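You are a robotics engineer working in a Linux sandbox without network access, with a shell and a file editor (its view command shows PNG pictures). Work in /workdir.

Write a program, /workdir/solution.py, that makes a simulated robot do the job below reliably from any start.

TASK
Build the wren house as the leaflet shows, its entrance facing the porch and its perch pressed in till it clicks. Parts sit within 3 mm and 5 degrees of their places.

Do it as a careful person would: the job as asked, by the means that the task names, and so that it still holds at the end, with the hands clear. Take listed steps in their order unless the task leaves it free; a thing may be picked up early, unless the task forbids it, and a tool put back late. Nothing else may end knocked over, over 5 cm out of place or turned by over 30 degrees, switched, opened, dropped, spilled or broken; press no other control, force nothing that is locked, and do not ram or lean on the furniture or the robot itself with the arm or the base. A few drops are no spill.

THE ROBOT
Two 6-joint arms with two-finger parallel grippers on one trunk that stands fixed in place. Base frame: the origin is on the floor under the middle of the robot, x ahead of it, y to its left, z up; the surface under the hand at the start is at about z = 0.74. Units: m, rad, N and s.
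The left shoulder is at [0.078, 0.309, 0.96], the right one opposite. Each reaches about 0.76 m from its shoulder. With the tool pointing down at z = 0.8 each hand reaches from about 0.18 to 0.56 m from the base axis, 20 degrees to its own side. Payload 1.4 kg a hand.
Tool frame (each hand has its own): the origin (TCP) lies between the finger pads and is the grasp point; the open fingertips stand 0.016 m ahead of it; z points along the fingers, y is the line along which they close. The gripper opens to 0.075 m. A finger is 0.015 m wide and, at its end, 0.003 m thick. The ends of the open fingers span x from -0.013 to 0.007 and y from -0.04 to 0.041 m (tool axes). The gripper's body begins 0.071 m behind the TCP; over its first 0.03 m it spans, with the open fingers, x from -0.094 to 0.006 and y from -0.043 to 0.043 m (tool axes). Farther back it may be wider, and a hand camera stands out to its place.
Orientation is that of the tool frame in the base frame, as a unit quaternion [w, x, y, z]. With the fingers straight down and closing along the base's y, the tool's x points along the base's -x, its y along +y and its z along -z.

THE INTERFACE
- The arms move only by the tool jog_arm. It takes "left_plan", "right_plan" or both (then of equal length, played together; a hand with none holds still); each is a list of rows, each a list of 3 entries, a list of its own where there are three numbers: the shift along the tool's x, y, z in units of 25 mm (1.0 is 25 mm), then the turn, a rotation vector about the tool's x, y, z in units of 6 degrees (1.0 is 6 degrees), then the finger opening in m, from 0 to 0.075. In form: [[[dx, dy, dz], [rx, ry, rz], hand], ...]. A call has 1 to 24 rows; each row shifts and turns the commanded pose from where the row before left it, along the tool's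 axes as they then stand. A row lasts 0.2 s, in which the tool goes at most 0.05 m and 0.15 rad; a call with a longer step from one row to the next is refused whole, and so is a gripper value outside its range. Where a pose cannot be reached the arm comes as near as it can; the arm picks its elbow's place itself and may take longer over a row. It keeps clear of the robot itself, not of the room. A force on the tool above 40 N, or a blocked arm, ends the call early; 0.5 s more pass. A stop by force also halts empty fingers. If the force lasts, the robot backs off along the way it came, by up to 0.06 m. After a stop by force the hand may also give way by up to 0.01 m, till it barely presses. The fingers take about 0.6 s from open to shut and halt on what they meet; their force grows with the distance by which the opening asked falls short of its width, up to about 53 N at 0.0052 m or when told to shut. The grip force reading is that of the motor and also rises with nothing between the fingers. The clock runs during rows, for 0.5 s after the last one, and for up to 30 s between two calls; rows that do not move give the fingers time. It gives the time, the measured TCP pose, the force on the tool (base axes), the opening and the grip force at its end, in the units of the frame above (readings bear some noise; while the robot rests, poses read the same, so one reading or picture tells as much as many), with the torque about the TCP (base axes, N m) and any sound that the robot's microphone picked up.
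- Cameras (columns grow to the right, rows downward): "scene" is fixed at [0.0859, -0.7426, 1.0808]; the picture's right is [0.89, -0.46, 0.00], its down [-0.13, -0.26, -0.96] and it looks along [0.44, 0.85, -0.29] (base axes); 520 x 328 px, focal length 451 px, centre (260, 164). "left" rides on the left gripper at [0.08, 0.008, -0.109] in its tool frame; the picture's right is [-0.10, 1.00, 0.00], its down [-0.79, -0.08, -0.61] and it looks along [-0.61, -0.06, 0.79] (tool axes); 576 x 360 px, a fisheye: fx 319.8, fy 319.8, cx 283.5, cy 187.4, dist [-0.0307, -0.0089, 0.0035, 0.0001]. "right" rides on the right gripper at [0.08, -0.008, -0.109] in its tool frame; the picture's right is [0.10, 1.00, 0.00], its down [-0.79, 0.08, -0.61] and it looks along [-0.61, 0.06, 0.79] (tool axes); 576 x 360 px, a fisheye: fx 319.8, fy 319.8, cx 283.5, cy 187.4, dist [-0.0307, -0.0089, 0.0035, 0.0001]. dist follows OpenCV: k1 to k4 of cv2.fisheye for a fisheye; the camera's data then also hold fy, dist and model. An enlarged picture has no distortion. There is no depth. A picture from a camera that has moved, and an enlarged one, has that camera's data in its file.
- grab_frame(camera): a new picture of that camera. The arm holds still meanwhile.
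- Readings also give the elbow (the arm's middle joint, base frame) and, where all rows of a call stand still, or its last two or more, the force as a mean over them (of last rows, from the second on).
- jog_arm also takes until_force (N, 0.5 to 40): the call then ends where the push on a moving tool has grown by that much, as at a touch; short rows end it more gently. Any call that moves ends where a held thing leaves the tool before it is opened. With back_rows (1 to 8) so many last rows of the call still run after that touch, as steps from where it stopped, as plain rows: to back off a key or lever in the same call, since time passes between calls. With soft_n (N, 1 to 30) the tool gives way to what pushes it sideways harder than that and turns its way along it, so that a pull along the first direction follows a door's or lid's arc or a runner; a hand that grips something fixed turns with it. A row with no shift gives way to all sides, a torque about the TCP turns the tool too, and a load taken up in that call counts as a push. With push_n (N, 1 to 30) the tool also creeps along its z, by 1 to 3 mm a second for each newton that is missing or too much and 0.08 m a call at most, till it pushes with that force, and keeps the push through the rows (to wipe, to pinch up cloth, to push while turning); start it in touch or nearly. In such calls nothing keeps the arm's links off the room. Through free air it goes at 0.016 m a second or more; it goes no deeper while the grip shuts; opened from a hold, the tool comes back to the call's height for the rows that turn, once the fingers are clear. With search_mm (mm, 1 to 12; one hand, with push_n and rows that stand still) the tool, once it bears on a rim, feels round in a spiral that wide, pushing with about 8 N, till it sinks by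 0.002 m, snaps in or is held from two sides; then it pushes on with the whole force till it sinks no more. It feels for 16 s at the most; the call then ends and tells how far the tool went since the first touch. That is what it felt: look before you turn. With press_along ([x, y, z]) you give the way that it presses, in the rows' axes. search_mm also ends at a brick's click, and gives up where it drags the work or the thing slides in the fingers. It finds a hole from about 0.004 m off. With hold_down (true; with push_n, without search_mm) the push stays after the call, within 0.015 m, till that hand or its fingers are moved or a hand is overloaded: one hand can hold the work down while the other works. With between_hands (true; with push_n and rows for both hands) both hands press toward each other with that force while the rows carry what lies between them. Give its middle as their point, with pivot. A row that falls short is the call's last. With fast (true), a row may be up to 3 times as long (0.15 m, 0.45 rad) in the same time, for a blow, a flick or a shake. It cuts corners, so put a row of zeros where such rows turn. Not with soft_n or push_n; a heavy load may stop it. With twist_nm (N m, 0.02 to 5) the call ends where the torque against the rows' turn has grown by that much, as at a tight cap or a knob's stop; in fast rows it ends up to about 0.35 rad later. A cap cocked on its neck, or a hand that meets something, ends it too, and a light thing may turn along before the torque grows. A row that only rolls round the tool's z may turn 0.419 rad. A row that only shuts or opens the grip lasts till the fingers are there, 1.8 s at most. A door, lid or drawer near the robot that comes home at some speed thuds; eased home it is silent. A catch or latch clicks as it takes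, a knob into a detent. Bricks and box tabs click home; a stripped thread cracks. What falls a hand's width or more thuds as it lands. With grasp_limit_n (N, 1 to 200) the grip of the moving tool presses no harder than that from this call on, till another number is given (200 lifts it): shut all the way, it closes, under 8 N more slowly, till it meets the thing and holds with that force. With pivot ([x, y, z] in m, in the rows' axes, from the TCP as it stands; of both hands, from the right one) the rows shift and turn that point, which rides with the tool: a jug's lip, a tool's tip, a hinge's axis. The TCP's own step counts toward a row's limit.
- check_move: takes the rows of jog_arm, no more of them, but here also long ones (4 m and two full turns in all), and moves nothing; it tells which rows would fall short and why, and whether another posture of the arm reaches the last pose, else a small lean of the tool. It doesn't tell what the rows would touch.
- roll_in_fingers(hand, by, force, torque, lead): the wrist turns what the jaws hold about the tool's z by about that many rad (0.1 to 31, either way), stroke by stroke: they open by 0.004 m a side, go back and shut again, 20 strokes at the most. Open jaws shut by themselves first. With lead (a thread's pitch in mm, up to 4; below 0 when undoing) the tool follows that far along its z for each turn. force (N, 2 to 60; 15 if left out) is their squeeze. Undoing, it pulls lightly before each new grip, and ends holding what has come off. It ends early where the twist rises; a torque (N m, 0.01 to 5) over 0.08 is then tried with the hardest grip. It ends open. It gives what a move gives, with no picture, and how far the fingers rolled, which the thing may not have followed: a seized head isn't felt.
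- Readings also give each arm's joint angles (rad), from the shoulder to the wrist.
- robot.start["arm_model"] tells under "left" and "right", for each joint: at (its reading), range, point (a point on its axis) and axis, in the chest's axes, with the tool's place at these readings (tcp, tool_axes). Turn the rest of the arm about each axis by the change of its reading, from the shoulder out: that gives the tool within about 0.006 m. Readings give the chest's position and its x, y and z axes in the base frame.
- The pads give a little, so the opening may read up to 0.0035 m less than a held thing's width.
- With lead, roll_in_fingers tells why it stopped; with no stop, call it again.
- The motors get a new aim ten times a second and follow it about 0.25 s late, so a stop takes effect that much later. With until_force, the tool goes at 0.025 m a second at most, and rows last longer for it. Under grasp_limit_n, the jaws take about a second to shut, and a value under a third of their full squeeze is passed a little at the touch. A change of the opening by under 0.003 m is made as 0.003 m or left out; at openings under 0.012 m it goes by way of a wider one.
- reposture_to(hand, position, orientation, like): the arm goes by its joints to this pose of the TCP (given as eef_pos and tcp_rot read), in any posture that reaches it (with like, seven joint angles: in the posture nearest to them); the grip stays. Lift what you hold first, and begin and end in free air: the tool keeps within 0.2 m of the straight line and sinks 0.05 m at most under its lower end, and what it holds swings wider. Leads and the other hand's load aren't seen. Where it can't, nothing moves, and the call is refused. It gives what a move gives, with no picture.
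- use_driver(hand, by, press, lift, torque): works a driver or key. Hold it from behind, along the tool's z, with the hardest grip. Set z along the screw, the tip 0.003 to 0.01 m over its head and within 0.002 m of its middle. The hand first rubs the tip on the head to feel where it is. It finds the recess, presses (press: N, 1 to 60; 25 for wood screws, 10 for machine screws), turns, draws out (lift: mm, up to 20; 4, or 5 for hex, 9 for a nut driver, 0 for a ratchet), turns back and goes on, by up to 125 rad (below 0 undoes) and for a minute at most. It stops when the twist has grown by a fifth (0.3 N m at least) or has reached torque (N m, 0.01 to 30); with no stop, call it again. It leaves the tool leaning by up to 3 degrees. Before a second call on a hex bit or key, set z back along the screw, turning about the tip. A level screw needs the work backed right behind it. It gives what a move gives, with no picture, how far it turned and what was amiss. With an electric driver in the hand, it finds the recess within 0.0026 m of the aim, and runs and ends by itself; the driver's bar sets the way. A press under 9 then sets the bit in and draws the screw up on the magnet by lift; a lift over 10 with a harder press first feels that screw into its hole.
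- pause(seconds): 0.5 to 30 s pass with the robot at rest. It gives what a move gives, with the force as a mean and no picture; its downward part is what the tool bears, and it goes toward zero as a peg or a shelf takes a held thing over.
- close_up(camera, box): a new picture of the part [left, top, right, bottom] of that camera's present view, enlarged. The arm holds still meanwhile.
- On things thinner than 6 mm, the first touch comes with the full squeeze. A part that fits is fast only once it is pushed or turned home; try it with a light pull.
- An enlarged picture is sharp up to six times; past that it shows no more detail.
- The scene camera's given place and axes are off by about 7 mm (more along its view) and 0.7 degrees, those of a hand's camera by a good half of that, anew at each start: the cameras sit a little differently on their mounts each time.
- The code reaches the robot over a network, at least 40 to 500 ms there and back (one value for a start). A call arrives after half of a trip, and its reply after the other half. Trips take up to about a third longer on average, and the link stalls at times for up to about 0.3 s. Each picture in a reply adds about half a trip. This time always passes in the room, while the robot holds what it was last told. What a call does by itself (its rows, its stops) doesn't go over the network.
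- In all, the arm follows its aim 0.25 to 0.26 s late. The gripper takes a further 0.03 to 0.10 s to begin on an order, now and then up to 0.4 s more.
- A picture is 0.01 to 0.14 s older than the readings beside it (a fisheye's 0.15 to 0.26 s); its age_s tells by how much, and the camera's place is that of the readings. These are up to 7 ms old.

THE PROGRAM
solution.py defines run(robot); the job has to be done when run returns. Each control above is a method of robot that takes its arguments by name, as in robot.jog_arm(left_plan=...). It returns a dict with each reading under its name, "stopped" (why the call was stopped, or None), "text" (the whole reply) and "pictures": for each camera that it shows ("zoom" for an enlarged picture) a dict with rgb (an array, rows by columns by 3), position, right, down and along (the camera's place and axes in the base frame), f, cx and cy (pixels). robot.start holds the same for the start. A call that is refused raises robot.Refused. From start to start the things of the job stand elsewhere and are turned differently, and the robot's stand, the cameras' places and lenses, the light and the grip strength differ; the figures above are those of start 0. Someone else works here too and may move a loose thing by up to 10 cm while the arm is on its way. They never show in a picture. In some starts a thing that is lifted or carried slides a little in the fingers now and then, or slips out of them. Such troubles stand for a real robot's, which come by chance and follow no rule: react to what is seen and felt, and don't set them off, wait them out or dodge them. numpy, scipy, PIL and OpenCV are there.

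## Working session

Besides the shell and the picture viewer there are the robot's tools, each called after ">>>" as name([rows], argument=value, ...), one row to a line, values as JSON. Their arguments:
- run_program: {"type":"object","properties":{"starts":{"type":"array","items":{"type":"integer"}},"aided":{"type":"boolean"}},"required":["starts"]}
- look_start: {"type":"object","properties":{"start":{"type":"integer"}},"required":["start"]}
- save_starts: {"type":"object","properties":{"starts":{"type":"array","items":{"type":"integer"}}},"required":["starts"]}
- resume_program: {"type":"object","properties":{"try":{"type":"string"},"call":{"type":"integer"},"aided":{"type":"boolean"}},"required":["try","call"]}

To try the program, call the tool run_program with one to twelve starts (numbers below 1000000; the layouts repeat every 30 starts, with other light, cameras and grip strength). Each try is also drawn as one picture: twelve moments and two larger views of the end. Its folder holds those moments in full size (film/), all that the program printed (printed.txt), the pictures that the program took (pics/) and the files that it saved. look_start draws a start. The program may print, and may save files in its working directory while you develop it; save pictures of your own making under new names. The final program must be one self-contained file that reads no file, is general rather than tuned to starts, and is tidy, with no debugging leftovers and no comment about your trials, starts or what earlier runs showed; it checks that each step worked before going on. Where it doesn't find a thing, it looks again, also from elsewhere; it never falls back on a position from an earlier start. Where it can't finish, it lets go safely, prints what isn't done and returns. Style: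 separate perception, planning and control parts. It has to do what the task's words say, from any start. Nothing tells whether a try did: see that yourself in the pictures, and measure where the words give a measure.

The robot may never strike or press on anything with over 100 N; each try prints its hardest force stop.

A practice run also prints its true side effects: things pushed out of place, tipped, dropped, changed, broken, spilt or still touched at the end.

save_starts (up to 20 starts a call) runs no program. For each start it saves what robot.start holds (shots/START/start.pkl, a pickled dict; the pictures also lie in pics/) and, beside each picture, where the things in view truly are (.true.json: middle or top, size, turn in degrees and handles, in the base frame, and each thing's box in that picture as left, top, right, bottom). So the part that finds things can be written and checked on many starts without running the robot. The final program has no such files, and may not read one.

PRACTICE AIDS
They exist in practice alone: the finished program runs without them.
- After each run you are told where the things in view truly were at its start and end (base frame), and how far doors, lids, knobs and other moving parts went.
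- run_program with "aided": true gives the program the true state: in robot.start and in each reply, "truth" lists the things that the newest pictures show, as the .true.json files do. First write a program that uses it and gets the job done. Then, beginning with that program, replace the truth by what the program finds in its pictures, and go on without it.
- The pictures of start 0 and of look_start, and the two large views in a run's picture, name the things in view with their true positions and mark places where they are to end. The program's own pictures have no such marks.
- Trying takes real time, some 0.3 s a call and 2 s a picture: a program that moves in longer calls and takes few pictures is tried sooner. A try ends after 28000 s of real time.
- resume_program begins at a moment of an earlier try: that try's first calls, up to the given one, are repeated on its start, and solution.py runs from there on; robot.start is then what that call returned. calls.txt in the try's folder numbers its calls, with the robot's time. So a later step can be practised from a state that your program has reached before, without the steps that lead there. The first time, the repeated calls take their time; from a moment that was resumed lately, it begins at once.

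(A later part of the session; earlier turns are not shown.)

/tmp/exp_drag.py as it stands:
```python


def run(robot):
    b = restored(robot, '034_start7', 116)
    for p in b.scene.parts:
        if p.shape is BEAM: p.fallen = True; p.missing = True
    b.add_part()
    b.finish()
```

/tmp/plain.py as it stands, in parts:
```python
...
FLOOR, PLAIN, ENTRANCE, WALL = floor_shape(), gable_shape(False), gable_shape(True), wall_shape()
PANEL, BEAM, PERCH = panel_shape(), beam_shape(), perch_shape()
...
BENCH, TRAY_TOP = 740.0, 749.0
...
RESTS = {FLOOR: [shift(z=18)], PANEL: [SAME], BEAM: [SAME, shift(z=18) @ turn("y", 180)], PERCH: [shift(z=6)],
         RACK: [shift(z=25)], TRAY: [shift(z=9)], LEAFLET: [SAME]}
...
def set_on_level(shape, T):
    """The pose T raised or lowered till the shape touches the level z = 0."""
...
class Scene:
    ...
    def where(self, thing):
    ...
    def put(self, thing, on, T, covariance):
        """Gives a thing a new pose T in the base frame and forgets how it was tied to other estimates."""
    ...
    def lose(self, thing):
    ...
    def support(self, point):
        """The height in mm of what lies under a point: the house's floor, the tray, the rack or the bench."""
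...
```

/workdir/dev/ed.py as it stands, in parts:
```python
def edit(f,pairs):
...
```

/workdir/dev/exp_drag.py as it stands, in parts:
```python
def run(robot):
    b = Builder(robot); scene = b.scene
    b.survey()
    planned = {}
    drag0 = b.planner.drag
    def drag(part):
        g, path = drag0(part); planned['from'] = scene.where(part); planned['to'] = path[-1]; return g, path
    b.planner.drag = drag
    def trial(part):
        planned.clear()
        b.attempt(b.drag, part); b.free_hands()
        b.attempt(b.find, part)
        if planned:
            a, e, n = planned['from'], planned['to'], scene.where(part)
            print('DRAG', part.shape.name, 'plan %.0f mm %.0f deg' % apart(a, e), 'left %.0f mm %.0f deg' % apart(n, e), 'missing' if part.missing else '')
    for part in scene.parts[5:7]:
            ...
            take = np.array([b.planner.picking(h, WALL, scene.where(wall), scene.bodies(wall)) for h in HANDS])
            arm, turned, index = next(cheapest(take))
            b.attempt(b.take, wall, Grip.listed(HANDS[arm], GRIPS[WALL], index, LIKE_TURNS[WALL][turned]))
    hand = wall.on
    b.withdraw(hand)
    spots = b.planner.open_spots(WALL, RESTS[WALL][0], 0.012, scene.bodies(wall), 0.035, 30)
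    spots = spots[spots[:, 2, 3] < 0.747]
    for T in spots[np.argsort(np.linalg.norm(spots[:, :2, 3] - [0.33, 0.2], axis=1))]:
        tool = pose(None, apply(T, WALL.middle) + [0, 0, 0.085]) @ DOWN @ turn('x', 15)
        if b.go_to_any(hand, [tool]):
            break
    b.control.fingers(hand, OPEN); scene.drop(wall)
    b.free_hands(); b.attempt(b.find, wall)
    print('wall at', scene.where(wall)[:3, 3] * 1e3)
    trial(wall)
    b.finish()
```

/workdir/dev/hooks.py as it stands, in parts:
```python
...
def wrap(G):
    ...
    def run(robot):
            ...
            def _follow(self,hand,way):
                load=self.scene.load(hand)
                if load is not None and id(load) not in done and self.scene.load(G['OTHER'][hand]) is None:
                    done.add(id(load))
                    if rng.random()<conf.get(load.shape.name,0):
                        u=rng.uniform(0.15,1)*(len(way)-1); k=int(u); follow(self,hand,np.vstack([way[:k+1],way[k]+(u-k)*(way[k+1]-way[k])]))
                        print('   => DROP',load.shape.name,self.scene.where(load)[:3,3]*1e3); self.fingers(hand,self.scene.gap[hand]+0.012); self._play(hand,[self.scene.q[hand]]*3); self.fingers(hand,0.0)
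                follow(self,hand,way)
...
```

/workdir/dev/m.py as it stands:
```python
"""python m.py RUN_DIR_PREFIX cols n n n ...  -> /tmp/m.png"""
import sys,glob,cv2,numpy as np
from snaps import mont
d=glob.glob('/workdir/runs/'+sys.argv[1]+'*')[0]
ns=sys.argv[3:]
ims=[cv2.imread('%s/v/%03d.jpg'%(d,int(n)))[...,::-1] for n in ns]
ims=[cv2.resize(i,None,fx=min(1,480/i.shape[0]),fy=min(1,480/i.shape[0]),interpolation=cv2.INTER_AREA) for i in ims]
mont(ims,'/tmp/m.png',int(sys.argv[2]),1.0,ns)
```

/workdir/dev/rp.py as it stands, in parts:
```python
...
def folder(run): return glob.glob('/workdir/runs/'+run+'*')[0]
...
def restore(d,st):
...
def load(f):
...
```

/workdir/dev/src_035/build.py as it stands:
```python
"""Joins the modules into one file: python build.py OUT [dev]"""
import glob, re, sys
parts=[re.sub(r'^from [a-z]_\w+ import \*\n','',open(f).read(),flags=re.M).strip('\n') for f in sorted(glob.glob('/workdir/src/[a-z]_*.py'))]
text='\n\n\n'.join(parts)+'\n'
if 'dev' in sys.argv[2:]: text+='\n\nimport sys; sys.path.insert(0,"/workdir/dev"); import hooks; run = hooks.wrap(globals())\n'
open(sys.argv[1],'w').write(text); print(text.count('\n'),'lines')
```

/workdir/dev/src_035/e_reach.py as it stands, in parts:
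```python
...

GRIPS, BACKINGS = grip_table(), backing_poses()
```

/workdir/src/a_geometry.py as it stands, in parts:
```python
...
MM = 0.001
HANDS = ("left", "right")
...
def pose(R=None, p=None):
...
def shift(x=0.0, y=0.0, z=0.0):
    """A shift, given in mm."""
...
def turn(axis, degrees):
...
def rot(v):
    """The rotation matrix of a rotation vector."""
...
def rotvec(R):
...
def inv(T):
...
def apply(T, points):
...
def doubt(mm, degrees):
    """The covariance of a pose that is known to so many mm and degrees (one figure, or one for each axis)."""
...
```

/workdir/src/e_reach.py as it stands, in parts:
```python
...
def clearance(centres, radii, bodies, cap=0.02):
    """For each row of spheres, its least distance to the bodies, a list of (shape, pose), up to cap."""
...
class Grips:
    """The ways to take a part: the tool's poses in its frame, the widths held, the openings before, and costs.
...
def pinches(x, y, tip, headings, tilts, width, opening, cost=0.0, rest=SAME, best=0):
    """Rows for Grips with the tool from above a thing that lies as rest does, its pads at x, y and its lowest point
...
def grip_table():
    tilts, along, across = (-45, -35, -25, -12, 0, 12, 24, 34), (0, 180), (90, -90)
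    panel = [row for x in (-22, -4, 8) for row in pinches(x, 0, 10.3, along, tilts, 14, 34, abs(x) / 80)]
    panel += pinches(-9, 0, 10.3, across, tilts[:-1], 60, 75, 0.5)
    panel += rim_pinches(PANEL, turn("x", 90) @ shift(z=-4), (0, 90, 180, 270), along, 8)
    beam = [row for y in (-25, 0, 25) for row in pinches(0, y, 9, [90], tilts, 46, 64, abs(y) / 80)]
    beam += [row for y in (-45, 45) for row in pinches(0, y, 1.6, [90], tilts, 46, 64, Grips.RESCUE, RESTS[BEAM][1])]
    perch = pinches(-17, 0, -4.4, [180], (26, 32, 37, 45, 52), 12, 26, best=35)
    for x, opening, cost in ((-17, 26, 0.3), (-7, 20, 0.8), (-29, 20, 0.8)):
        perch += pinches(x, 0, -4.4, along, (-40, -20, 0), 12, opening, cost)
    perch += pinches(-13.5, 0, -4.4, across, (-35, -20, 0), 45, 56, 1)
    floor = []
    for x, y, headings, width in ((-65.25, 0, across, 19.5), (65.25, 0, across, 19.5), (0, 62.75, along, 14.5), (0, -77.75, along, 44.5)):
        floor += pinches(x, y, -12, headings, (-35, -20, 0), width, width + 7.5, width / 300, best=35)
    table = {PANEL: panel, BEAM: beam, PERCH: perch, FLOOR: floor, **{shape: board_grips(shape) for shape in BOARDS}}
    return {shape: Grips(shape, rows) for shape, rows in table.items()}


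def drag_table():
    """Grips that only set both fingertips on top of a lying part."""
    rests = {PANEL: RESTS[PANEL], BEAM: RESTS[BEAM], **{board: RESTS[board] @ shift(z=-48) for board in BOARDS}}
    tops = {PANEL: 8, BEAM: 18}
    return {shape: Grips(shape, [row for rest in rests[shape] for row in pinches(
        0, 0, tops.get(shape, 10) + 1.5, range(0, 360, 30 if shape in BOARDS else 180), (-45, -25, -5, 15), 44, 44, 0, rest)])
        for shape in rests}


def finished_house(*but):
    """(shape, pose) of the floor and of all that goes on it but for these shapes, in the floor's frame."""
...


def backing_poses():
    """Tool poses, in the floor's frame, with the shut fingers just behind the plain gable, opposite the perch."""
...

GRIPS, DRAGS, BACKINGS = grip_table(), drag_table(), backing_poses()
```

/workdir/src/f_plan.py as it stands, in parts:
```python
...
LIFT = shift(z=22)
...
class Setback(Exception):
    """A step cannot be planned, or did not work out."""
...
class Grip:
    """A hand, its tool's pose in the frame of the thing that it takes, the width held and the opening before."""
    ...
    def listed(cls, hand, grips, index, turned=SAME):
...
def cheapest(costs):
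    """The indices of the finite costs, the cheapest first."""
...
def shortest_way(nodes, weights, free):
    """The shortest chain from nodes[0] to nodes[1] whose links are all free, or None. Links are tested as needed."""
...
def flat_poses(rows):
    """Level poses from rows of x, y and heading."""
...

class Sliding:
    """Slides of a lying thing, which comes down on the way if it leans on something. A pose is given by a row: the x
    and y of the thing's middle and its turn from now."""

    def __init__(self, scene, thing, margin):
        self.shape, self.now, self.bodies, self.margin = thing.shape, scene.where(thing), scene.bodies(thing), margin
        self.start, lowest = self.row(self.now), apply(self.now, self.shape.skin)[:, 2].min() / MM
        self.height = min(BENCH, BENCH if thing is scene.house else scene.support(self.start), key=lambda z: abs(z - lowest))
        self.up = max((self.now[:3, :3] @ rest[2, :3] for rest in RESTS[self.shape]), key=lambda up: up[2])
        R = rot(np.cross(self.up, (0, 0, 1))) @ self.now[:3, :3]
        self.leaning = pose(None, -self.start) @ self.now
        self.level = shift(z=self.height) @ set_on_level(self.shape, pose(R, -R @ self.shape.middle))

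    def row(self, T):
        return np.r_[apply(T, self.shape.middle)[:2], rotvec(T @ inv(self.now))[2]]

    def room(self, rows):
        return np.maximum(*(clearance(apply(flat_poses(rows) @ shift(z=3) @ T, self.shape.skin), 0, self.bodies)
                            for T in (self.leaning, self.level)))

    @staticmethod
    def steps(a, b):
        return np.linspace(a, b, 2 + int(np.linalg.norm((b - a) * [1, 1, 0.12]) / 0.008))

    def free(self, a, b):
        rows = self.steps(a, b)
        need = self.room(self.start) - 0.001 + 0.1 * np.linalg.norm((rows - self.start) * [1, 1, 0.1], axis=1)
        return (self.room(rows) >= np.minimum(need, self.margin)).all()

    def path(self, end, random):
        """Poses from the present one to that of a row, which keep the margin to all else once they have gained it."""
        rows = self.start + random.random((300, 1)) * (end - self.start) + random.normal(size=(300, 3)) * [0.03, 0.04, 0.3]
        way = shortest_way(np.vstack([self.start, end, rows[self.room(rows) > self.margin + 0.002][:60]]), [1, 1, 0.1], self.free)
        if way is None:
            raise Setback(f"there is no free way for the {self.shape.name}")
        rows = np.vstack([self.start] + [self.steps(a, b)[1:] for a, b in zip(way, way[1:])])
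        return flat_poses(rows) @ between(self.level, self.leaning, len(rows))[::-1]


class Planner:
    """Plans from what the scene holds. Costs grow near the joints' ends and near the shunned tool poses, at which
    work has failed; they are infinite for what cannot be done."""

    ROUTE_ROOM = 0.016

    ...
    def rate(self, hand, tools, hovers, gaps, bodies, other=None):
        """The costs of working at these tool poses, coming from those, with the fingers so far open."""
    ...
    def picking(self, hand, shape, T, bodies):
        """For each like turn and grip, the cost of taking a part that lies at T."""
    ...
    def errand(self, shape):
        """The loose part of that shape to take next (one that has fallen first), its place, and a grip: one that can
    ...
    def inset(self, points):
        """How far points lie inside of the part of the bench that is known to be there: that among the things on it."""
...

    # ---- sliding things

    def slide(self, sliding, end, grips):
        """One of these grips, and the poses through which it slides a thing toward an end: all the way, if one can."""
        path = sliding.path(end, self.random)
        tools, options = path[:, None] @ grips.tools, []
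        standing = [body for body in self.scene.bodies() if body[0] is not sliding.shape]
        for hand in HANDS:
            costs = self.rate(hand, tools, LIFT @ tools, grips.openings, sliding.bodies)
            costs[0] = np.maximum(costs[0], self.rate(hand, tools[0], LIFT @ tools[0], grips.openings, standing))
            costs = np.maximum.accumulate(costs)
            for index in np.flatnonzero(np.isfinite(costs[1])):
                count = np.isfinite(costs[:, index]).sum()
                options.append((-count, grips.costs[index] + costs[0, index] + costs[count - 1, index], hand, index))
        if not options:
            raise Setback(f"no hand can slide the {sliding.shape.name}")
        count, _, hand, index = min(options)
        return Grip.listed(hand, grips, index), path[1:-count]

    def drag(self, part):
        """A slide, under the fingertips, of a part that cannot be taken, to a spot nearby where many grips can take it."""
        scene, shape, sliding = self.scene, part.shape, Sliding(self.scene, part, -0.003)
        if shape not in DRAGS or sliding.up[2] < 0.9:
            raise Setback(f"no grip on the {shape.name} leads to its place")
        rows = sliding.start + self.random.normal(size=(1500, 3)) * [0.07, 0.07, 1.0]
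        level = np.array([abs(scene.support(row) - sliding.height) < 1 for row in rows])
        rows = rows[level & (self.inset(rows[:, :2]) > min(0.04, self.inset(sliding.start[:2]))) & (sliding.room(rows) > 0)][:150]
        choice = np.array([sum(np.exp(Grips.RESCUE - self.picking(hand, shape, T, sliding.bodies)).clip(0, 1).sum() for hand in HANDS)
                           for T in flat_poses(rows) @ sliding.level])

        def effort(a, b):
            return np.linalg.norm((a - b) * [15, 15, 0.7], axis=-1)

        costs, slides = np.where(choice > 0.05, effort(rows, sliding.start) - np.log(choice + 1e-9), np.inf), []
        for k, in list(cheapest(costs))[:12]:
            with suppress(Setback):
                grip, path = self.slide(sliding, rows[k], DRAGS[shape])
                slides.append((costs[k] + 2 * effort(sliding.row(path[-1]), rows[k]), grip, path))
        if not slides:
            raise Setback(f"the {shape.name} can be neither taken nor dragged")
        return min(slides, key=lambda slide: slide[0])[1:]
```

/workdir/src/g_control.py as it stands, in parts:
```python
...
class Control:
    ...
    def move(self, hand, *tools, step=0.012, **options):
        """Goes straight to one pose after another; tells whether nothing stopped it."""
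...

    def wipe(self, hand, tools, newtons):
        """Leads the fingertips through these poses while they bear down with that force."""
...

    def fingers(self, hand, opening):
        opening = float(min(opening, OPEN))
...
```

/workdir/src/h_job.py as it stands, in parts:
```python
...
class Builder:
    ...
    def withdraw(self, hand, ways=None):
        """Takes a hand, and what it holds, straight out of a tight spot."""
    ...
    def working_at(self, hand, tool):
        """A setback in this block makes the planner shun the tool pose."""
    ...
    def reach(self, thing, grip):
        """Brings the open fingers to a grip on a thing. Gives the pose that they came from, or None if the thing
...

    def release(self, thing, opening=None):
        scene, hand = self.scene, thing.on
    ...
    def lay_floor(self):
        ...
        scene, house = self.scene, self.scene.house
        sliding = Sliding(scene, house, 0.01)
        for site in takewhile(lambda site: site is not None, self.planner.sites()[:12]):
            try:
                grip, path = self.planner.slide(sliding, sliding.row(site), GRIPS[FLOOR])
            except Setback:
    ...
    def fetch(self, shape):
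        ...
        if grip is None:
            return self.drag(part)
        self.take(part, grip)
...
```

```bash
cd /workdir; grep -n "def slide" -A42 dev/src_035/f_plan.py; grep -n "def lay_floor" -A22 dev/src_035/h_job.py; cat src/a_geometry.py; cat dev/ed.py; cat dev/rp.py
```

```text
495:    def slide(self, site):
496-        """A grip on the floor, and poses along which it slides the floor toward a site: all the way, if one can."""
497-        scene = self.scene
498-        now, bodies, grips = scene.where(scene.house), scene.bodies(scene.house), GRIPS[FLOOR]
499-        start, change = np.r_[now[:2, 3], np.arctan2(now[1, 0], now[0, 0])], rotvec(inv(now) @ site)[2]
500-        ends = np.array([start, np.r_[site[:2, 3], start[2] + change]])
501-
502-        def room(rows):
503-            return clearance(apply(flat_poses(rows, BENCH + 18), FLOOR.skin), 0, bodies)
504-
505-        def steps(a, b):
506-            return np.linspace(a, b, 2 + int(np.linalg.norm((b - a) * [1, 1, 0.12]) / 0.008))
507-
508-        def free(a, b):
509-            rows = steps(a, b)
510-            return (room(rows) >= np.minimum(0.01, room(start) - 0.001 + 0.1 * np.linalg.norm((rows - start) * [1, 1, 0.1], axis=1))).all()
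511-
512-        rows = start + self.random.random((300, 1)) * (ends[1] - start) + self.random.normal(size=(300, 3)) * [0.03, 0.04, 0.3]
513-        way = shortest_way(np.vstack([ends, rows[room(rows) > 0.012][:60]]), [1, 1, 0.1], free)
514-        if way is None:
515-            raise Setback("there is no free way for the floor")
516-        path = flat_poses(np.vstack([steps(a, b)[1:] for a, b in zip(way, way[1:])]), BENCH + 18)
517-        options = []
518-        for hand in HANDS:
519-            standing = [body for body in scene.bodies() if body[0] is not FLOOR]
520-            take = self.picking(hand, FLOOR, now, standing)[0]
521-            tools = path[:, None] @ grips.tools
522-            along = np.maximum.accumulate(self.rate(hand, tools, LIFT @ tools, grips.openings, bodies))
523-            for index in np.flatnonzero(np.isfinite(take + along[0])):
524-                count = np.isfinite(along[:, index]).sum()
525-                options.append((-count, take[index] + along[count - 1, index], hand, index))
526-        if not options:
527-            raise Setback("no hand can take the floor")
528-        count, _, hand, index = min(options)
529-        return Grip.listed(hand, FLOOR, 0, index), path[:-count]
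257:    def lay_floor(self):
258-        """Slides the floor to where the hands can build on it, unless it is there."""
259-        scene, house = self.scene, self.scene.house
260-        for site in self.planner.sites()[:12]:
261-            if site is None:
262-                break
263-            try:
264-                grip, path = self.planner.slide(site)
265-            except Setback:
266-                continue
267-            self.take(house, grip)
268-            if house.held:
269-                self.control.move(grip.hand, *(shift(z=0.5) @ path @ inv(house.local))[::-3][::-1], step=0.02)
270-                self.release(house, grip.opening)
271-                self.withdraw(grip.hand, [(0, 0, 1)])
272-                self.see(grip.hand, house)
273-                self.sited = max(apart(scene.where(house), site)) < 10 and self.planner.can_build()
274-            return
275-        self.sited = True
276-
277-    def fetch(self, shape):
278-        errand = self.planner.errand(shape)
279-        if errand is None:
import re
from contextlib import contextmanager, suppress
from dataclasses import dataclass, replace
from functools import lru_cache
from itertools import permutations, product, takewhile

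import cv2
import numpy as np
from scipy.ndimage import gaussian_filter1d
from scipy.sparse.csgraph import dijkstra
from scipy.spatial import ConvexHull
from scipy.spatial.distance import cdist
from scipy.spatial.transform import Rotation

# ======================================================================================================================
# Geometry. Poses are 4 x 4 matrices in metres; a twist is a shift followed by a rotation vector.
# ======================================================================================================================

MM = 0.001
HANDS = ("left", "right")
OTHER = {"left": "right", "right": "left"}
SAME = np.eye(4)


def unit(v):
    v = np.asarray(v, float)
    return v / np.linalg.norm(v, axis=-1, keepdims=True)


def pose(R=None, p=None):
    T = np.eye(4)
    if R is not None:
        T[:3, :3] = R
    if p is not None:
        T[:3, 3] = p
    return T


def shift(x=0.0, y=0.0, z=0.0):
    """A shift, given in mm."""
    return pose(None, (x * MM, y * MM, z * MM))


def turn(axis, degrees):
    return pose(spin("xyz".index(axis), np.radians(degrees)))


def spin(axis, angles):
    """Rotation matrices about the axis 0, 1 or 2, for an angle or an array of them."""
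    c, s = np.cos(angles), np.sin(angles)
    i, j = (axis + 1) % 3, (axis + 2) % 3
    R = np.zeros(np.shape(angles) + (3, 3))
    R[..., axis, axis], R[..., i, i], R[..., j, j], R[..., j, i], R[..., i, j] = 1, c, c, s, -s
    return R


def rot(v):
    """The rotation matrix of a rotation vector."""
    angle = float(np.sqrt(v[0] * v[0] + v[1] * v[1] + v[2] * v[2]))
    if angle < 1e-12:
        return np.eye(3)
    x, y, z = v[0] / angle, v[1] / angle, v[2] / angle
    K = np.array([[0, -z, y], [z, 0, -x], [-y, x, 0]])
    return np.eye(3) + np.sin(angle) * K + (1 - np.cos(angle)) * K @ K


def rotvec(R):
    w = np.array([R[2, 1] - R[1, 2], R[0, 2] - R[2, 0], R[1, 0] - R[0, 1]]) / 2
    s, c = np.linalg.norm(w), (R[0, 0] + R[1, 1] + R[2, 2] - 1) / 2
    if c < -0.95:
        return Rotation.from_matrix(R[:3, :3]).as_rotvec()
    return w if s < 1e-9 else w * np.arctan2(s, c) / s


def twist(x):
    return pose(rot(x[3:]), x[:3])


def twist_of(T):
    return np.r_[T[:3, 3], rotvec(T)]


def inv(T):
    return np.linalg.inv(T)


def apply(T, points):
    return np.asarray(points, float) @ np.swapaxes(T[..., :3, :3], -1, -2) + (T[:3, 3] if T.ndim == 2 else T[..., None, :3, 3])


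def apart(A, B):
    """How many mm and degrees lie between two poses."""
    x = twist_of(inv(A) @ B)
    return np.linalg.norm(x[:3]) / MM, np.degrees(np.linalg.norm(x[3:]))


def between(A, B, count):
    """So many poses along the straight way from A to B, the last of them B."""
    x = twist_of(inv(A) @ B)
    return np.array([A @ twist(x * k / count) for k in range(1, count + 1)])


def doubt(mm, degrees):
    """The covariance of a pose that is known to so many mm and degrees (one figure, or one for each axis)."""
    return np.diag(np.r_[np.broadcast_to(mm, 3) * MM, np.radians(np.broadcast_to(degrees, 3))] ** 2.0)


def carry_over(T):
    """The matrix that turns a small twist of a frame into the twist of the frame at T in it."""
    R, p = T[:3, :3].T, T[:3, 3]
    return np.block([[R, R @ np.cross(np.eye(3), p).T], [np.zeros((3, 3)), R]])


DOWN = turn("y", 180)
def edit(f,pairs):
    f='/workdir/src/'+f; s=open(f).read()
    for a,b in pairs:
        if isinstance(a,tuple):
            assert s.count(a[0])==1,(f,a[0],s.count(a[0]))
            i=s.index(a[0]); j=s.index(a[1],i) if a[1] else len(s); s=s[:i]+b+s[j:]
        else:
            assert s.count(a)==1,(f,a,s.count(a)); s=s.replace(a,b)
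    open(f,'w').write(s)
"""Replays saved views and scene states."""
from dbg import *
import json,os
from h_job import *
def folder(run): return glob.glob('/workdir/runs/'+run+'*')[0]
def picture(d,n):
    f=[f for f in sorted(glob.glob(d+'/pics/*.png'),key=lambda f:int(os.path.basename(f).split('_')[0])) if not os.path.basename(f).startswith('000')][n-1]
    p=json.load(open(f[:-4]+'.json')); p['rgb']=cv2.imread(f)[...,::-1].copy(); return p
def restore(d,st):
    start=pickle.load(open(d+'/start.pkl','rb'))
    sc=Scene({h:Kinematics(start,h) for h in HANDS},st['mounts'],{h:View(start['pictures'][h],(0,0),h,None,0.075) for h in HANDS}); sc.errors,sc.covariance,sc.q,sc.gap=st['errors'],st['cov'],st['q'],st['gap']
    for t,(on,local,missing) in zip(sc.things,st['things']): t.on=sc.things[on] if isinstance(on,int) else on; t.local=local; t.missing=missing
    for t,f in zip(sc.things,st.get('fallen',())): t.fallen=f
    return sc
def load(f):
    d=os.path.dirname(os.path.dirname(f)); D=pickle.load(open(f,'rb')); sc=restore(d,D['state']); start=pickle.load(open(d+'/start.pkl','rb')); views=[]
    for v in D['views']:
        pic=picture(d,v['n']); cast=v.get('cast')
        if cast is None: cast=colour_cast([start['pictures'][v['hand']],pic])
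        views.append(View(pic,cast,v['hand'],v['q'],v.get('gap',sc.gap[v['hand']])))
    return sc,views,sc.things[D['thing']],D
def state(run,n,k=None): return load(sorted(glob.glob(folder(run)+'/v/%03d_*%s.pkl'%(n,'' if k is None else '_%d'%k)))[0])
```

```bash
cd /workdir/dev; cat > t.py <<'EOF'
from ed import edit
edit('f_plan.py',[
(('class Sliding:','class Planner:'),'''class Sliding:
    """Slides of the floor over the bench. A pose is given by a row: its x, its y and its heading."""

    MARGIN = 0.01

    def __init__(self, scene):
        self.now, self.bodies = scene.where(scene.house), scene.bodies(scene.house)
        self.start = np.r_[self.now[:2, 3], np.arctan2(self.now[1, 0], self.now[0, 0])]

    @staticmethod
    def poses(rows):
        return flat_poses(rows) @ shift(z=BENCH) @ RESTS[FLOOR][0]

    @staticmethod
    def steps(a, b):
        return np.linspace(a, b, 2 + int(np.linalg.norm((b - a) * [1, 1, 0.12]) / 0.008))

    def room(self, rows):
        return clearance(apply(self.poses(rows), FLOOR.skin), 0, self.bodies)

    def free(self, a, b):
        rows = self.steps(a, b)
        need = self.room(self.start) - 0.001 + 0.1 * np.linalg.norm((rows - self.start) * [1, 1, 0.1], axis=1)
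        return (self.room(rows) >= np.minimum(need, self.MARGIN)).all()

    def path(self, site, random):
        """Poses from the present one to a site, which keep the margin to all else once they have gained it."""
        end = np.r_[site[:2, 3], self.start[2] + rotvec(inv(self.now) @ site)[2]]
        rows = self.start + random.random((300, 1)) * (end - self.start) + random.normal(size=(300, 3)) * [0.03, 0.04, 0.3]
        way = shortest_way(np.vstack([self.start, end, rows[self.room(rows) > self.MARGIN + 0.002][:60]]), [1, 1, 0.1], self.free)
        if way is None:
            raise Setback("there is no free way for the floor")
        return self.poses(np.vstack([self.start] + [self.steps(a, b)[1:] for a, b in zip(way, way[1:])]))


'''),
(('    # ---- sliding things',None),'''    # ---- sliding things

    def slide(self, site):
        """A grip on the floor, and the poses through which it slides the floor toward a site: all the way, if one can."""
        sliding, grips, options = Sliding(self.scene), GRIPS[FLOOR], []
        path = sliding.path(site, self.random)
        tools, standing = path[:, None] @ grips.tools, [body for body in self.scene.bodies() if body[0] is not FLOOR]
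        for hand in HANDS:
            costs = self.rate(hand, tools, LIFT @ tools, grips.openings, sliding.bodies)
            costs[0] = self.picking(hand, FLOOR, sliding.now, standing)[0]
            costs = np.maximum.accumulate(costs)
            for index in np.flatnonzero(np.isfinite(costs[1])):
                count = np.isfinite(costs[:, index]).sum()
                options.append((-count, costs[0, index] + costs[count - 1, index], hand, index))
        if not options:
            raise Setback("no hand can slide the floor")
        count, _, hand, index = min(options)
        return Grip.listed(hand, grips, index), path[1:-count]

    def landings(self, part, way):
        """Lengths by which a part can be pushed in a level direction, each with the pose in which it would then lie."""
        scene, shape, now, bodies = self.scene, part.shape, self.scene.where(part), self.scene.bodies(part)
        up = max((now[:3, :3] @ rest[2, :3] for rest in RESTS[shape]), key=lambda up: up[2])
        level = set_on_level(shape, pose(rot(np.cross(up, (0, 0, 1))) @ now[:3, :3], now[:3, 3]))
        middle = apply(now, shape.middle)
        for length in (0.025, 0.05, 0.075, 0.1):
            push, spot = pose(None, length * way), middle + length * way
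            lying = shift(z=scene.support(spot)) @ push @ level
            room = clearance(apply(shift(z=3) @ np.array([lying, push @ now]), shape.skin), 0, bodies)
            if (room.max() < -0.003 or scene.support(spot) > scene.support(middle)
                    or self.inset(spot[:2]) < min(0.03, self.inset(middle[:2]))):
                return
            if room[0] > 0:
                yield length, lying

    def pushers(self, part, heading):
        """Tool poses with both fingertips just behind a part as seen along a heading, and the opening between them."""
        scene, now = self.scene, self.scene.where(part)
        frame = pose(None, apply(now, part.shape.middle) * [1, 1, 0]) @ turn("z", heading)
        skin = apply(inv(frame) @ now, part.shape.points) / MM
        gap = min(np.ptp(skin[:, 1]) / 2, 36)
        skin = skin[np.abs(skin[:, 1]) < gap / 2 + 6]
        rear = skin[:, 0].min()
        tip = scene.support(apply(frame, ((rear - 12) * MM, 0, 0))) + 2
        tilts = (-30, -10, 10, 30) if skin[skin[:, 0] < rear + 8, 2].max() > tip + 3 else ()
        return [frame @ row[0] for row in pinches(rear - 12, 0, tip, (0, 180), tilts, gap, gap)], gap * MM

    def nudge(self, part):
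        """For a part that cannot be taken, a grip beside it and the shift that pushes it to where many grips can."""
        scene, bodies, options = self.scene, self.scene.bodies(part), []
        for heading in np.arange(0, 360, 20) + self.random.uniform(0, 20):
            way, (tools, gap) = turn("z", heading)[:3, 0], self.pushers(part, heading)
            if not tools:
                continue
            tools = np.array(tools)
            costs = np.array([self.rate(hand, tools, LIFT @ tools, gap, scene.bodies()) for hand in HANDS])
            for length, lying in self.landings(part, way):
                push = pose(None, (length + 0.006) * way)
                costs = np.maximum(costs, [self.rate(hand, push @ tools, LIFT @ push @ tools, gap, bodies) for hand in HANDS])
                if np.isinf(costs).all():
                    break
                choice = sum(np.exp(Grips.RESCUE - self.picking(hand, part.shape, lying, bodies)).clip(0, 1).sum() for hand in HANDS)
                arm, index = next(cheapest(costs))
                grip = Grip(HANDS[arm], inv(scene.where(part)) @ tools[index], gap, gap)
                options.append((costs.min() + 15 * length - np.log(choice + 1e-3), grip, push))
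        if not options:
            raise Setback(f"the {part.shape.name} can be neither taken nor pushed")
        return min(options, key=lambda option: option[0])[1:]
'''),
])
edit('e_reach.py',[(('def drag_table():','def finished_house'),''),('GRIPS, DRAGS, BACKINGS = grip_table(), drag_table(), backing_poses()','GRIPS, BACKINGS = grip_table(), backing_poses()')])
edit('g_control.py',[(('    def wipe(self','    def fingers(self'),'')])
edit('a_geometry.py',[('from contextlib import contextmanager, suppress','from contextlib import contextmanager')])
edit('h_job.py',[(('    def drag(self, part):','    def release(self'),'''    def nudge(self, part):
        """Pushes a part that cannot be taken to where it can; it is looked for anew in any case."""
        scene = self.scene
        try:
            grip, push = self.planner.nudge(part)
            with self.working_at(grip.hand, scene.where(part) @ grip.tool):
                if self.reach(part, grip) is not None:
                    scene.put(part, None, push @ scene.where(part), doubt(20, 15))
                    part.fallen = True
                    self.control.move(grip.hand, scene.where(part) @ grip.tool, step=0.006, until_force=15)
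                    self.withdraw(grip.hand)
        finally:
            scene.lose(part)

'''),
('''        sliding = Sliding(scene, house, 0.01)
''',''),
('self.planner.slide(sliding, sliding.row(site), GRIPS[FLOOR])','self.planner.slide(site)'),
('return self.drag(part)','return self.nudge(part)')])
EOF
python t.py; sed -i "s/'drag'/'nudge'/" hooks.py; cat > t3.py <<'EOF'
from rp import *
import time,re
np.set_printoptions(precision=2,suppress=True,linewidth=200)
for s,shape in ((2,WALL),(5,PLAIN),(7,BEAM),(8,PLAIN)):
    d=folder('034_start%d'%s); sc=restore(d,pickle.load(open(d+'/end.pkl','rb'))); P=Planner(sc)
    for part in sc.parts:
        if part.shape is shape and part.on is None:
            part.missing=False; t0=time.time()
            print(s,shape.name,sc.where(part)[:3,3],'errand',P.errand(shape)[2] is not None)
            try:
                g,push=P.nudge(part); print('   ',g.hand,np.degrees(rotvec(g.tool)),push[:3,3]*1e3,'%.1fs'%(time.time()-t0))
                keep=part.local; part.local=push@keep; print('    then',P.errand(shape)[2] is not None); part.local=keep
            except Setback as e: print('   ',e,time.time()-t0)
EOF
python t3.py
```

```text
2 wall [0.26 0.21 0.75] errand False
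    the wall can be neither taken nor pushed 0.12927842140197754
2 wall [0.26 0.05 0.75] errand False
    right [ -11.56 -109.45 -113.12] [ -4.5  -55.82   0.  ] 0.3s
    then True
5 plain gable [0.43 0.16 0.76] errand True
    left [ 67.86  37.54 -55.97] [30.6   4.99  0.  ] 5.4s
    then True
7 ridge beam [ 0.22 -0.02  0.76] errand False
    the ridge beam can be neither taken nor pushed 0.1993727684020996
8 plain gable [0.37 0.08 0.75] errand True
    the plain gable can be neither taken nor pushed 0.6399867534637451
```

```bash
cd /workdir/dev; cat > t.py <<'EOF'
from rp import *
np.set_printoptions(precision=1,suppress=True,linewidth=200)
for s,shape in ((7,BEAM),(8,PLAIN)):
    d=folder('034_start%d'%s); sc=restore(d,pickle.load(open(d+'/end.pkl','rb'))); P=Planner(sc)
    part=[p for p in sc.parts if p.shape is shape][0]; part.missing=False
    T=sc.where(part); print(T[:3,:3], T[:3,3]*1e3, sc.support(apply(T,shape.middle)))
    for h in range(0,360,20):
        tools,gap=P.pushers(part,h); way=turn('z',h)[:3,0]
        c=np.array([P.rate(hand,np.array(tools),LIFT@np.array(tools),gap,sc.bodies()) for hand in HANDS]).min() if tools else None
        print(h,len(tools),c,[l for l,_ in P.landings(part,way)], tools[0][:3,3]*1e3 if tools else '')
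EOF
python t.py; cd /workdir; python dev/m.py 034_start7 2 116 126 >/dev/null 2>&1 || (cd dev; python m.py 034_start7 2 116 126)
```

```text
[[-0.1  1.  -0. ]
 [ 1.   0.1  0. ]
 [ 0.  -0.  -1. ]] [220.4 -19.5 758.1] 740.0
0 8 inf [0.025] [121.8 -19.5 758.9]
20 8 inf [0.025] [125.8 -53.9 758.9]
40 8 inf [0.025] [153.9 -75.3 758.9]
60 8 inf [0.025] [190.5 -71.4 758.9]
80 0 None [0.025, 0.05] 
100 0 None [0.025, 0.05] 
120 0 None [] 
140 0 None [] 
160 8 inf [] [314.5 -53.7 758.9]
180 8 inf [] [319.1 -19.5 758.9]
200 8 inf [] [315.1  15.  758.9]
220 8 inf [] [287.   36.4 758.9]
240 8 inf [] [250.4  32.4 758.9]
260 8 3.950365413821972 [] [228.4  25.9 758.9]
280 8 5.930098680888333 [] [212.9  23.  758.9]
300 8 inf [] [193.3  27.6 758.9]
320 8 inf [] [163.   28.8 758.9]
340 8 inf [] [126.4  14.8 758.9]
[[ 1.  -0.  -0.1]
 [ 0.1  0.1  1. ]
 [-0.  -1.   0.1]] [372.4  76.7 745.6] 740.0
0 8 1.0562703292270794 [] [293.4 139.  758.9]
20 8 0.70636051545017 [] [291.4 111.2 758.9]
40 8 0.7315424100552596 [] [292.1  75.5 758.9]
60 8 inf [] [317.6  52.1 758.9]
80 0 None [] 
100 0 None [] 
120 8 inf [] [416.8  54.  758.9]
140 8 0.6814276244685294 [] [444.9  74.3 758.9]
160 8 0.6854206779064906 [] [450.4 108.9 758.9]
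180 8 0.6899481351320846 [] [442.2 139.  758.9]
200 8 0.9185506343771662 [] [442.3 166.1 758.9]
220 8 0.934571721526763 [] [433.2 193.8 767.9]
240 8 1.022741325847418 [] [411.6 214.8 767.9]
260 8 inf [] [383.8 229.6 767.9]
280 8 inf [] [351.5 231.3 767.9]
300 8 0.7226132462623638 [] [324.6 213.8 767.9]
320 8 0.6843715641232023 [] [300.9 195.1 767.9]
340 8 0.7181799596840911 [] [291.6 166.7 758.9]
```

View /tmp/m.png

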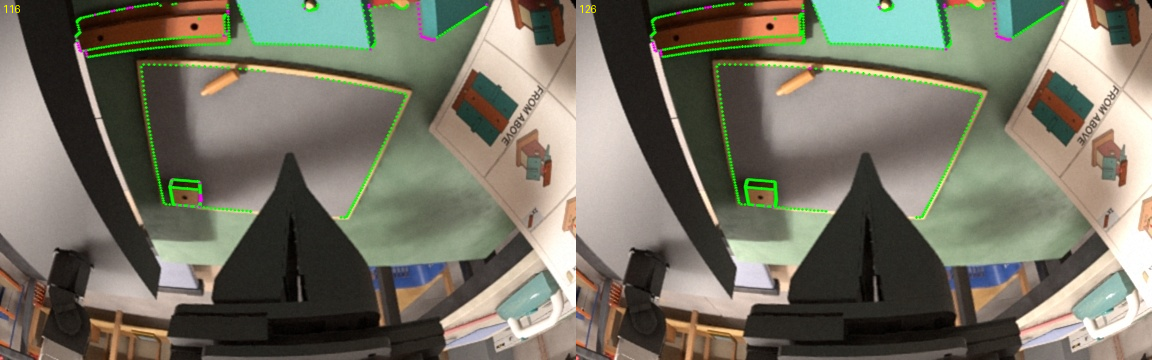

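```bash
cd /workdir/dev; cat > t.py <<'EOF'
from ed import edit
edit('e_reach.py',[('''    beam += [row for y in (-45, 45) for row in pinches(0, y, 1.6, [90], tilts, 46, 64, Grips.RESCUE, RESTS[BEAM][1])]
''','''    for y, (tip, width) in product((-45, 45), ((1.6, 46), (10, 19))):
        beam += pinches(0, y, tip, [90], tilts, width, width + 18, Grips.RESCUE, RESTS[BEAM][1])
''')])
EOF
python t.py; python t3.py; sed -i 's/drag0 = b.planner.drag/drag0 = b.planner.nudge/; s/b.planner.drag = drag/b.planner.nudge = drag/; s/b.attempt(b.drag, part)/b.attempt(b.nudge, part)/; s/planned\[.to.\] = path\[-1\]/planned["to"] = path @ scene.where(part)/; s/+ \[0, 0, 0.085\]/+ [0, 0, 0.105]/' exp_drag.py; bash mkexp.sh /workdir/dev/exp_drag.py; grep -n "planned" ../solution.py | tail
```

```text
2 wall [0.26 0.21 0.75] errand False
    the wall can be neither taken nor pushed 0.10287332534790039
2 wall [0.26 0.05 0.75] errand False
    right [ -11.56 -109.45 -113.12] [ -4.5  -55.82   0.  ] 0.2s
    then True
5 plain gable [0.43 0.16 0.76] errand True
    left [ 67.86  37.54 -55.97] [30.6   4.99  0.  ] 4.1s
    then True
7 ridge beam [ 0.22 -0.02  0.76] errand True
    the ridge beam can be neither taken nor pushed 0.3293757438659668
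8 plain gable [0.37 0.08 0.75] errand True
    the plain gable can be neither taken nor pushed 0.5141270160675049
1418:    """A step cannot be planned, or did not work out."""
2388:        planned = scene.where(thing) @ grip.tool
2389:        hover = self.planner.way_out(hand, planned, grip.opening, other=self.planner.other_arm(hand))[0]
2395:        if travel(planned, tool) > 0.025 or np.linalg.norm((tool - planned)[:3, 3]) > 0.012:
2397:        hover = tool @ inv(planned) @ hover
2729:    planned = {}
2732:        g, path = drag0(part); planned['from'] = scene.where(part); planned["to"] = path @ scene.where(part); return g, path
2735:        planned.clear()
2738:        if planned:
2739:            a, e, n = planned['from'], planned['to'], scene.where(part)
```

>>> run_program(starts=[0,1,5,7], aided=true)

```text
start 0: the program ran to its end; ended at 84 s after 52 calls; force stops 0; side effects: none; picture: runs/039_start0/film.png
truly, at the start (base frame, m): wren house floor middle [0.439, 0.062, 0.749], turned -75.0 degrees; plain gable middle [0.549, 0.353, 0.828], turned -86.0 degrees; entrance gable middle [0.479, 0.347, 0.828], turned -86.0 degrees; wren house wall middle [0.404, 0.341, 0.803], turned -86.0 degrees; roof panel middle [0.501, -0.158, 0.759], turned -87.0 degrees; wren house wall middle [0.334, 0.336, 0.803], turned -86.0 degrees; roof panel middle [0.506, -0.278, 0.759], turned -87.0 degrees; ridge beam middle [0.347, -0.189, 0.758], turned 3.0 degrees; perch middle [0.389, -0.306, 0.755], turned -155.0 degrees; slotted wall board middle [0.439, 0.344, 0.752], turned -86.0 degrees; roof parts board middle [0.448, -0.22, 0.751], turned -87.0 degrees
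truly, at the end (base frame, m): wren house floor middle [0.439, 0.062, 0.749], turned -75.0 degrees; plain gable middle [0.549, 0.353, 0.828], turned -86.0 degrees; entrance gable middle [0.479, 0.347, 0.828], turned -86.0 degrees; wren house wall middle [0.404, 0.341, 0.803], turned -86.0 degrees; roof panel middle [0.501, -0.158, 0.759], turned -87.0 degrees; wren house wall middle [0.334, 0.336, 0.803], turned -85.0 degrees; roof panel middle [0.506, -0.278, 0.759], turned -87.0 degrees; ridge beam middle [0.339, -0.184, 0.758], turned -2.0 degrees; perch middle [0.387, -0.304, 0.755], turned 137.0 degrees; slotted wall board middle [0.439, 0.344, 0.752], turned -86.0 degrees; roof parts board middle [0.448, -0.22, 0.751], turned -87.0 degrees
DRAG roof panel plan 31 mm 0 deg left 32 mm 0 deg 
DRAG ridge beam plan 31 mm 0 deg left 23 mm 176 deg 
wall at [320.8 342.7 765.6]
the wall can be neither taken nor pushed

start 1: the program ran to its end; ended at 123 s after 69 calls; force stops 0; side effects: none; picture: runs/039_start1/film.png
truly, at the start (base frame, m): wren house floor middle [0.454, -0.018, 0.749], turned 101.0 degrees; plain gable middle [0.495, 0.239, 0.828], turned -100.0 degrees; entrance gable middle [0.426, 0.251, 0.828], turned -100.0 degrees; wren house wall middle [0.352, 0.264, 0.803], turned -100.0 degrees; roof panel middle [0.451, -0.229, 0.759], turned -95.0 degrees; wren house wall middle [0.283, 0.277, 0.803], turned -100.0 degrees; roof panel middle [0.481, -0.355, 0.759], turned -116.0 degrees; ridge beam middle [0.295, -0.24, 0.758], turned -5.0 degrees; perch middle [0.347, -0.282, 0.755], turned 144.0 degrees; roof parts board middle [0.391, -0.283, 0.751], turned -95.0 degrees; slotted wall board middle [0.387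, 0.258, 0.752], turned -100.0 degrees
truly, at the end (base frame, m): wren house floor middle [0.454, -0.018, 0.749], turned 101.0 degrees; plain gable middle [0.495, 0.239, 0.828], turned -100.0 degrees; entrance gable middle [0.426, 0.251, 0.828], turned -100.0 degrees; wren house wall middle [0.352, 0.264, 0.803], turned -100.0 degrees; roof panel middle [0.445, -0.226, 0.759], turned -94.0 degrees; wren house wall middle [0.315, 0.135, 0.75], turned 175.0 degrees; roof panel middle [0.481, -0.355, 0.759], turned -116.0 degrees; ridge beam middle [0.295, -0.24, 0.758], turned -5.0 degrees; perch middle [0.348, -0.279, 0.755], turned 64.0 degrees; roof parts board middle [0.391, -0.283, 0.751], turned -95.0 degrees; slotted wall board middle [0.387, 0.258, 0.752], turned -100.0 degrees
DRAG roof panel plan 31 mm 0 deg left 24 mm 1 deg 
DRAG ridge beam plan 31 mm 0 deg left 31 mm 0 deg 
wall at [311.8 102.  746.1]
the wall is not seen where it should be
DRAG wall plan 56 mm 0 deg left 54 mm 1 deg

start 5: the program ran to its end; ended at 140 s after 70 calls; force stops 0; side effects: none; picture: runs/039_start5/film.png
truly, at the start (base frame, m): wren house floor middle [0.295, 0.151, 0.749], turned 150.0 degrees; plain gable middle [0.452, 0.39, 0.828], turned -90.0 degrees; entrance gable middle [0.382, 0.39, 0.828], turned -90.0 degrees; wren house wall middle [0.307, 0.39, 0.803], turned -90.0 degrees; roof panel middle [0.343, -0.08, 0.759], turned 14.0 degrees; wren house wall middle [0.237, 0.39, 0.803], turned -90.0 degrees; roof panel middle [0.427, -0.259, 0.759], turned -54.0 degrees; ridge beam middle [0.244, -0.138, 0.758], turned 1.0 degrees; perch middle [0.278, -0.278, 0.755], turned 85.0 degrees; roof parts board middle [0.345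, -0.17, 0.751], turned -89.0 degrees; slotted wall board middle [0.342, 0.39, 0.752], turned -90.0 degrees; wren house leaflet middle [0.654, 0.194, 0.873], turned -81.0 degrees
truly, at the end (base frame, m): wren house floor middle [0.295, 0.151, 0.749], turned 150.0 degrees; plain gable middle [0.452, 0.39, 0.828], turned -90.0 degrees; entrance gable middle [0.382, 0.39, 0.828], turned -90.0 degrees; wren house wall middle [0.307, 0.39, 0.803], turned -90.0 degrees; roof panel middle [0.335, -0.069, 0.759], turned 15.0 degrees; wren house wall middle [0.492, 0.232, 0.745], turned 176.0 degrees; roof panel middle [0.427, -0.259, 0.759], turned -54.0 degrees; ridge beam middle [0.244, -0.137, 0.758], turned 1.0 degrees; perch middle [0.278, -0.278, 0.755], turned 84.0 degrees; slotted wall board middle [0.342, 0.39, 0.752], turned -90.0 degrees; roof parts board middle [0.345, -0.17, 0.751], turned -89.0 degrees
DRAG roof panel plan 31 mm 0 deg left 19 mm 1 deg 
DRAG ridge beam plan 31 mm 0 deg left 68 mm 180 deg 
wall at [476.4 196.4 744.9]
DRAG wall plan 31 mm 0 deg left 10 mm 4 deg

start 7: the program ran to its end; ended at 102 s after 54 calls; force stops 0; side effects: wren side1 is still touched; picture: runs/039_start7/film.png
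truly, at the start (base frame, m): wren house floor middle [0.385, 0.09, 0.749], turned 21.0 degrees; plain gable middle [0.449, 0.358, 0.828], turned -103.0 degrees; entrance gable middle [0.381, 0.373, 0.828], turned -103.0 degrees; wren house wall middle [0.308, 0.39, 0.803], turned -103.0 degrees; roof panel middle [0.393, -0.099, 0.759], turned 85.0 degrees; wren house wall middle [0.239, 0.406, 0.803], turned -103.0 degrees; roof panel middle [0.417, -0.268, 0.759], turned 171.0 degrees; ridge beam middle [0.247, -0.146, 0.758], turned -4.0 degrees; perch middle [0.293, -0.081, 0.755], turned 125.0 degrees; roof parts board middle [0.344, -0.188, 0.751], turned -94.0 degrees; slotted wall board middle [0.342, 0.382, 0.752], turned -103.0 degrees; wren house leaflet middle [0.663, 0.069, 0.873], turned -96.0 degrees
truly, at the end (base frame, m): wren house floor middle [0.385, 0.09, 0.749], turned 21.0 degrees; plain gable middle [0.449, 0.358, 0.828], turned -103.0 degrees; entrance gable middle [0.381, 0.373, 0.828], turned -103.0 degrees; wren house wall middle [0.308, 0.39, 0.803], turned -103.0 degrees; roof panel middle [0.393, -0.099, 0.759], turned 85.0 degrees; wren house wall middle [0.249, 0.248, 0.796], turned -155.0 degrees; roof panel middle [0.409, -0.275, 0.759], turned 175.0 degrees; ridge beam middle [0.237, -0.122, 0.758], turned -7.0 degrees; perch middle [0.293, -0.081, 0.755], turned 125.0 degrees; slotted wall board middle [0.342, 0.382, 0.752], turned -103.0 degrees; roof parts board middle [0.344, -0.188, 0.751], turned -94.0 degrees; wren house leaflet middle [0.663, 0.069, 0.873], turned -96.0 degrees
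DRAG roof panel plan 31 mm 0 deg left 20 mm 4 deg 
DRAG ridge beam plan 31 mm 0 deg left 56 mm 121 deg 
g
    return jog(self,commands,**k)
  File "solution.py", line 2096, in jog
    self._check_loads()
    ~~~~~~~~~~~~~~~~~^^
  File "solution.py", line 2111, in _check_loads
    raise Setback(f"the {load.shape.name} slipped out of the fingers")
<run_path>.Setback: the wall slipped out of the fingers
```

```bash
cd /workdir; for s in 0 1 5 7; do awk '/NUDGE/{p=1} /FIND/{p=0} p' runs/039_start$s/log.txt | grep -v "WITHDRAW" | cut -c1-200 | grep -E "NUDGE| U |!!|sight|force"; echo ======; done
```

```text
  20.0 #16 NUDGE roof panel
         v009r sight roof panel ok 0.79/62 [ -2.2  -2.6   1.   -0.1  -0.1 179.9] s95457
  40.9 #24 NUDGE ridge beam
         v013r sight ridge beam ok 1.00/91 [ 1.2 -0.3 -0.  -0.  -0.1 -0. ] s1
         v014r sight ridge beam ok 1.00/100 [ 0.3 -0.3  0.  -0.  -0.  -0. ] s1
       r p[ 380.2 -217.   768.2] lag[-9.8  3.3  1.3 -0.4 -3.   0.2] F[ 2.6 -1.3  2.4] gap 36.0 U  
  78.0 #50 NUDGE wall
!! the wall can be neither taken nor pushed
======
  19.1 #18 NUDGE roof panel
         v009r sight roof panel ok 1.00/73 [-1.8  0.   2.1  0.   0.1 -0.1] s3
         v010r sight roof panel ok 0.99/91 [ 0.   0.   0.4  0.1 -0.  -0. ] s1
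       r p[ 518.1 -246.1  771.5] lag[-7.   2.2 -0.   0.2 -1.3  0.4] F[ 3.  -0.1 -0.9] gap 36.0 U  
  49.2 #34 NUDGE ridge beam
         v014r sight ridge beam ok 0.99/134 [-0.2  1.1  0.   0.1  0.   0. ] s2
         v015r sight ridge beam ok 1.00/129 [ 0.4  0.  -0.4 -0.  -0.  -0.1] s2
       r p[ 340.4 -226.   766.9] lag[-27.3   0.   -4.1   0.1  -4.1  -0. ] F[-0.1  0.5 -0.4] gap 36.0 U stopped in row 6 (right hand): the force on the tool changed by as muc 
  87.6 #58 NUDGE wall
         v022l sight wall ok 1.00/29 [ 0.8  0.3 -1.1 -0.3  0.1  0.3] s4
!! the wall is not seen where it should be
======
  25.5 #17 NUDGE roof panel
         v009r sight roof panel ok 0.93/85 [-1.3  0.4  1.  -0.   0.   0.1] s2
         v010r sight roof panel ok 0.95/95 [ 0.2 -0.2  0.1  0.  -0.1  0.1] s1
       r p[ 404.6 -125.6  767.6] lag[-5.3  1.8  1.3 -0.1 -1.1  0.1] F[ 1.4 -0.4  1.4] gap 36.0 U  
  57.8 #31 NUDGE ridge beam
         v014r sight ridge beam ok 1.00/99 [ 1.1  0.2 -0.9  0.1 -0.   0.1] s1
         v015r sight ridge beam ok 1.00/86 [-0.   0.2 -0.4  0.   0.1  0.1] s1
       r p[ 293.4 -226.   769.9] lag[-21.6  -0.5 -15.5  -0.3   0.7   0.8] F[-2.  -0.4  1.1] gap 36.0 U stopped in row 2 (right hand): the force on the tool changed by as muc 
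 111.3 #59 NUDGE wall
         v022l sight wall ok 0.97/95 [-1.4 -1.3  1.3 -0.1  0.1  0.2] s8
         v023l sight wall ok 1.00/69 [-0.1 -0.6 -0.2 -0.  -0.   0.1] s2
       l p[444.3 237.6 758.9] lag[ 2.9 -0.7 -0.8 -0.1  1.2  0. ] F[-2.1  0.4  3.5] gap 36.0 U  
======
  23.7 #17 NUDGE roof panel
         v009r sight roof panel ok 1.00/74 [-0.6  1.6  1.2  0.   0.2 -0. ] s2
         v010r sight roof panel ok 0.85/91 [ 0.1  0.  -0.1 -0.   0.1 -0. ] s0
       r p[ 474.7 -226.4  769.3] lag[-7.2 -1.6  2.4 -0.1 -1.6 -0. ] F[1.7 0.5 0.1] gap 36.0 U  
  56.5 #32 NUDGE ridge beam
         v015r sight ridge beam ok 1.00/96 [ 0.2  0.1 -0.4 -0.1 -0.1 -0.1] s0
         v016r sight ridge beam ok 0.98/84 [ 0.1  0.7  0.9 -0.   0.  -0.1] s4
       r p[ 282.3 -212.7  770.1] lag[-2.9 -0.3 -4.7 -0.1  0.6  0.3] F[-0.3  0.5  0.8] gap 36.0 U stopped in row 7 (right hand): the force on the tool changed by as muc 
======
```

```bash
cd /workdir/dev; cat > t.py <<'EOF'
from ed import edit
edit('f_plan.py',[('(length + 0.006) * way','(length + 0.012) * way'),('((rear - 12) * MM, 0, 0))) + 2','((rear - 12) * MM, 0, 0))) + 3.5')])
edit('h_job.py',[('step=0.006, until_force=15)','step=0.006, until_force=25)')])
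EOF
python t.py; sed -i 's/self._play(hand,\[self.scene.q\[hand\]\]\*3)/self._play(hand,[self.scene.q[hand]]*6)/' hooks.py; echo '{"plain gable":0.5,"entrance gable":0.5,"wall":0.5,"roof panel":0.5,"ridge beam":0.6,"perch":0.6}' > DROP; cd ../src; python build.py ../solution.py dev; cp -r /workdir/src /workdir/dev/src_040
```

```text
2703 lines
```

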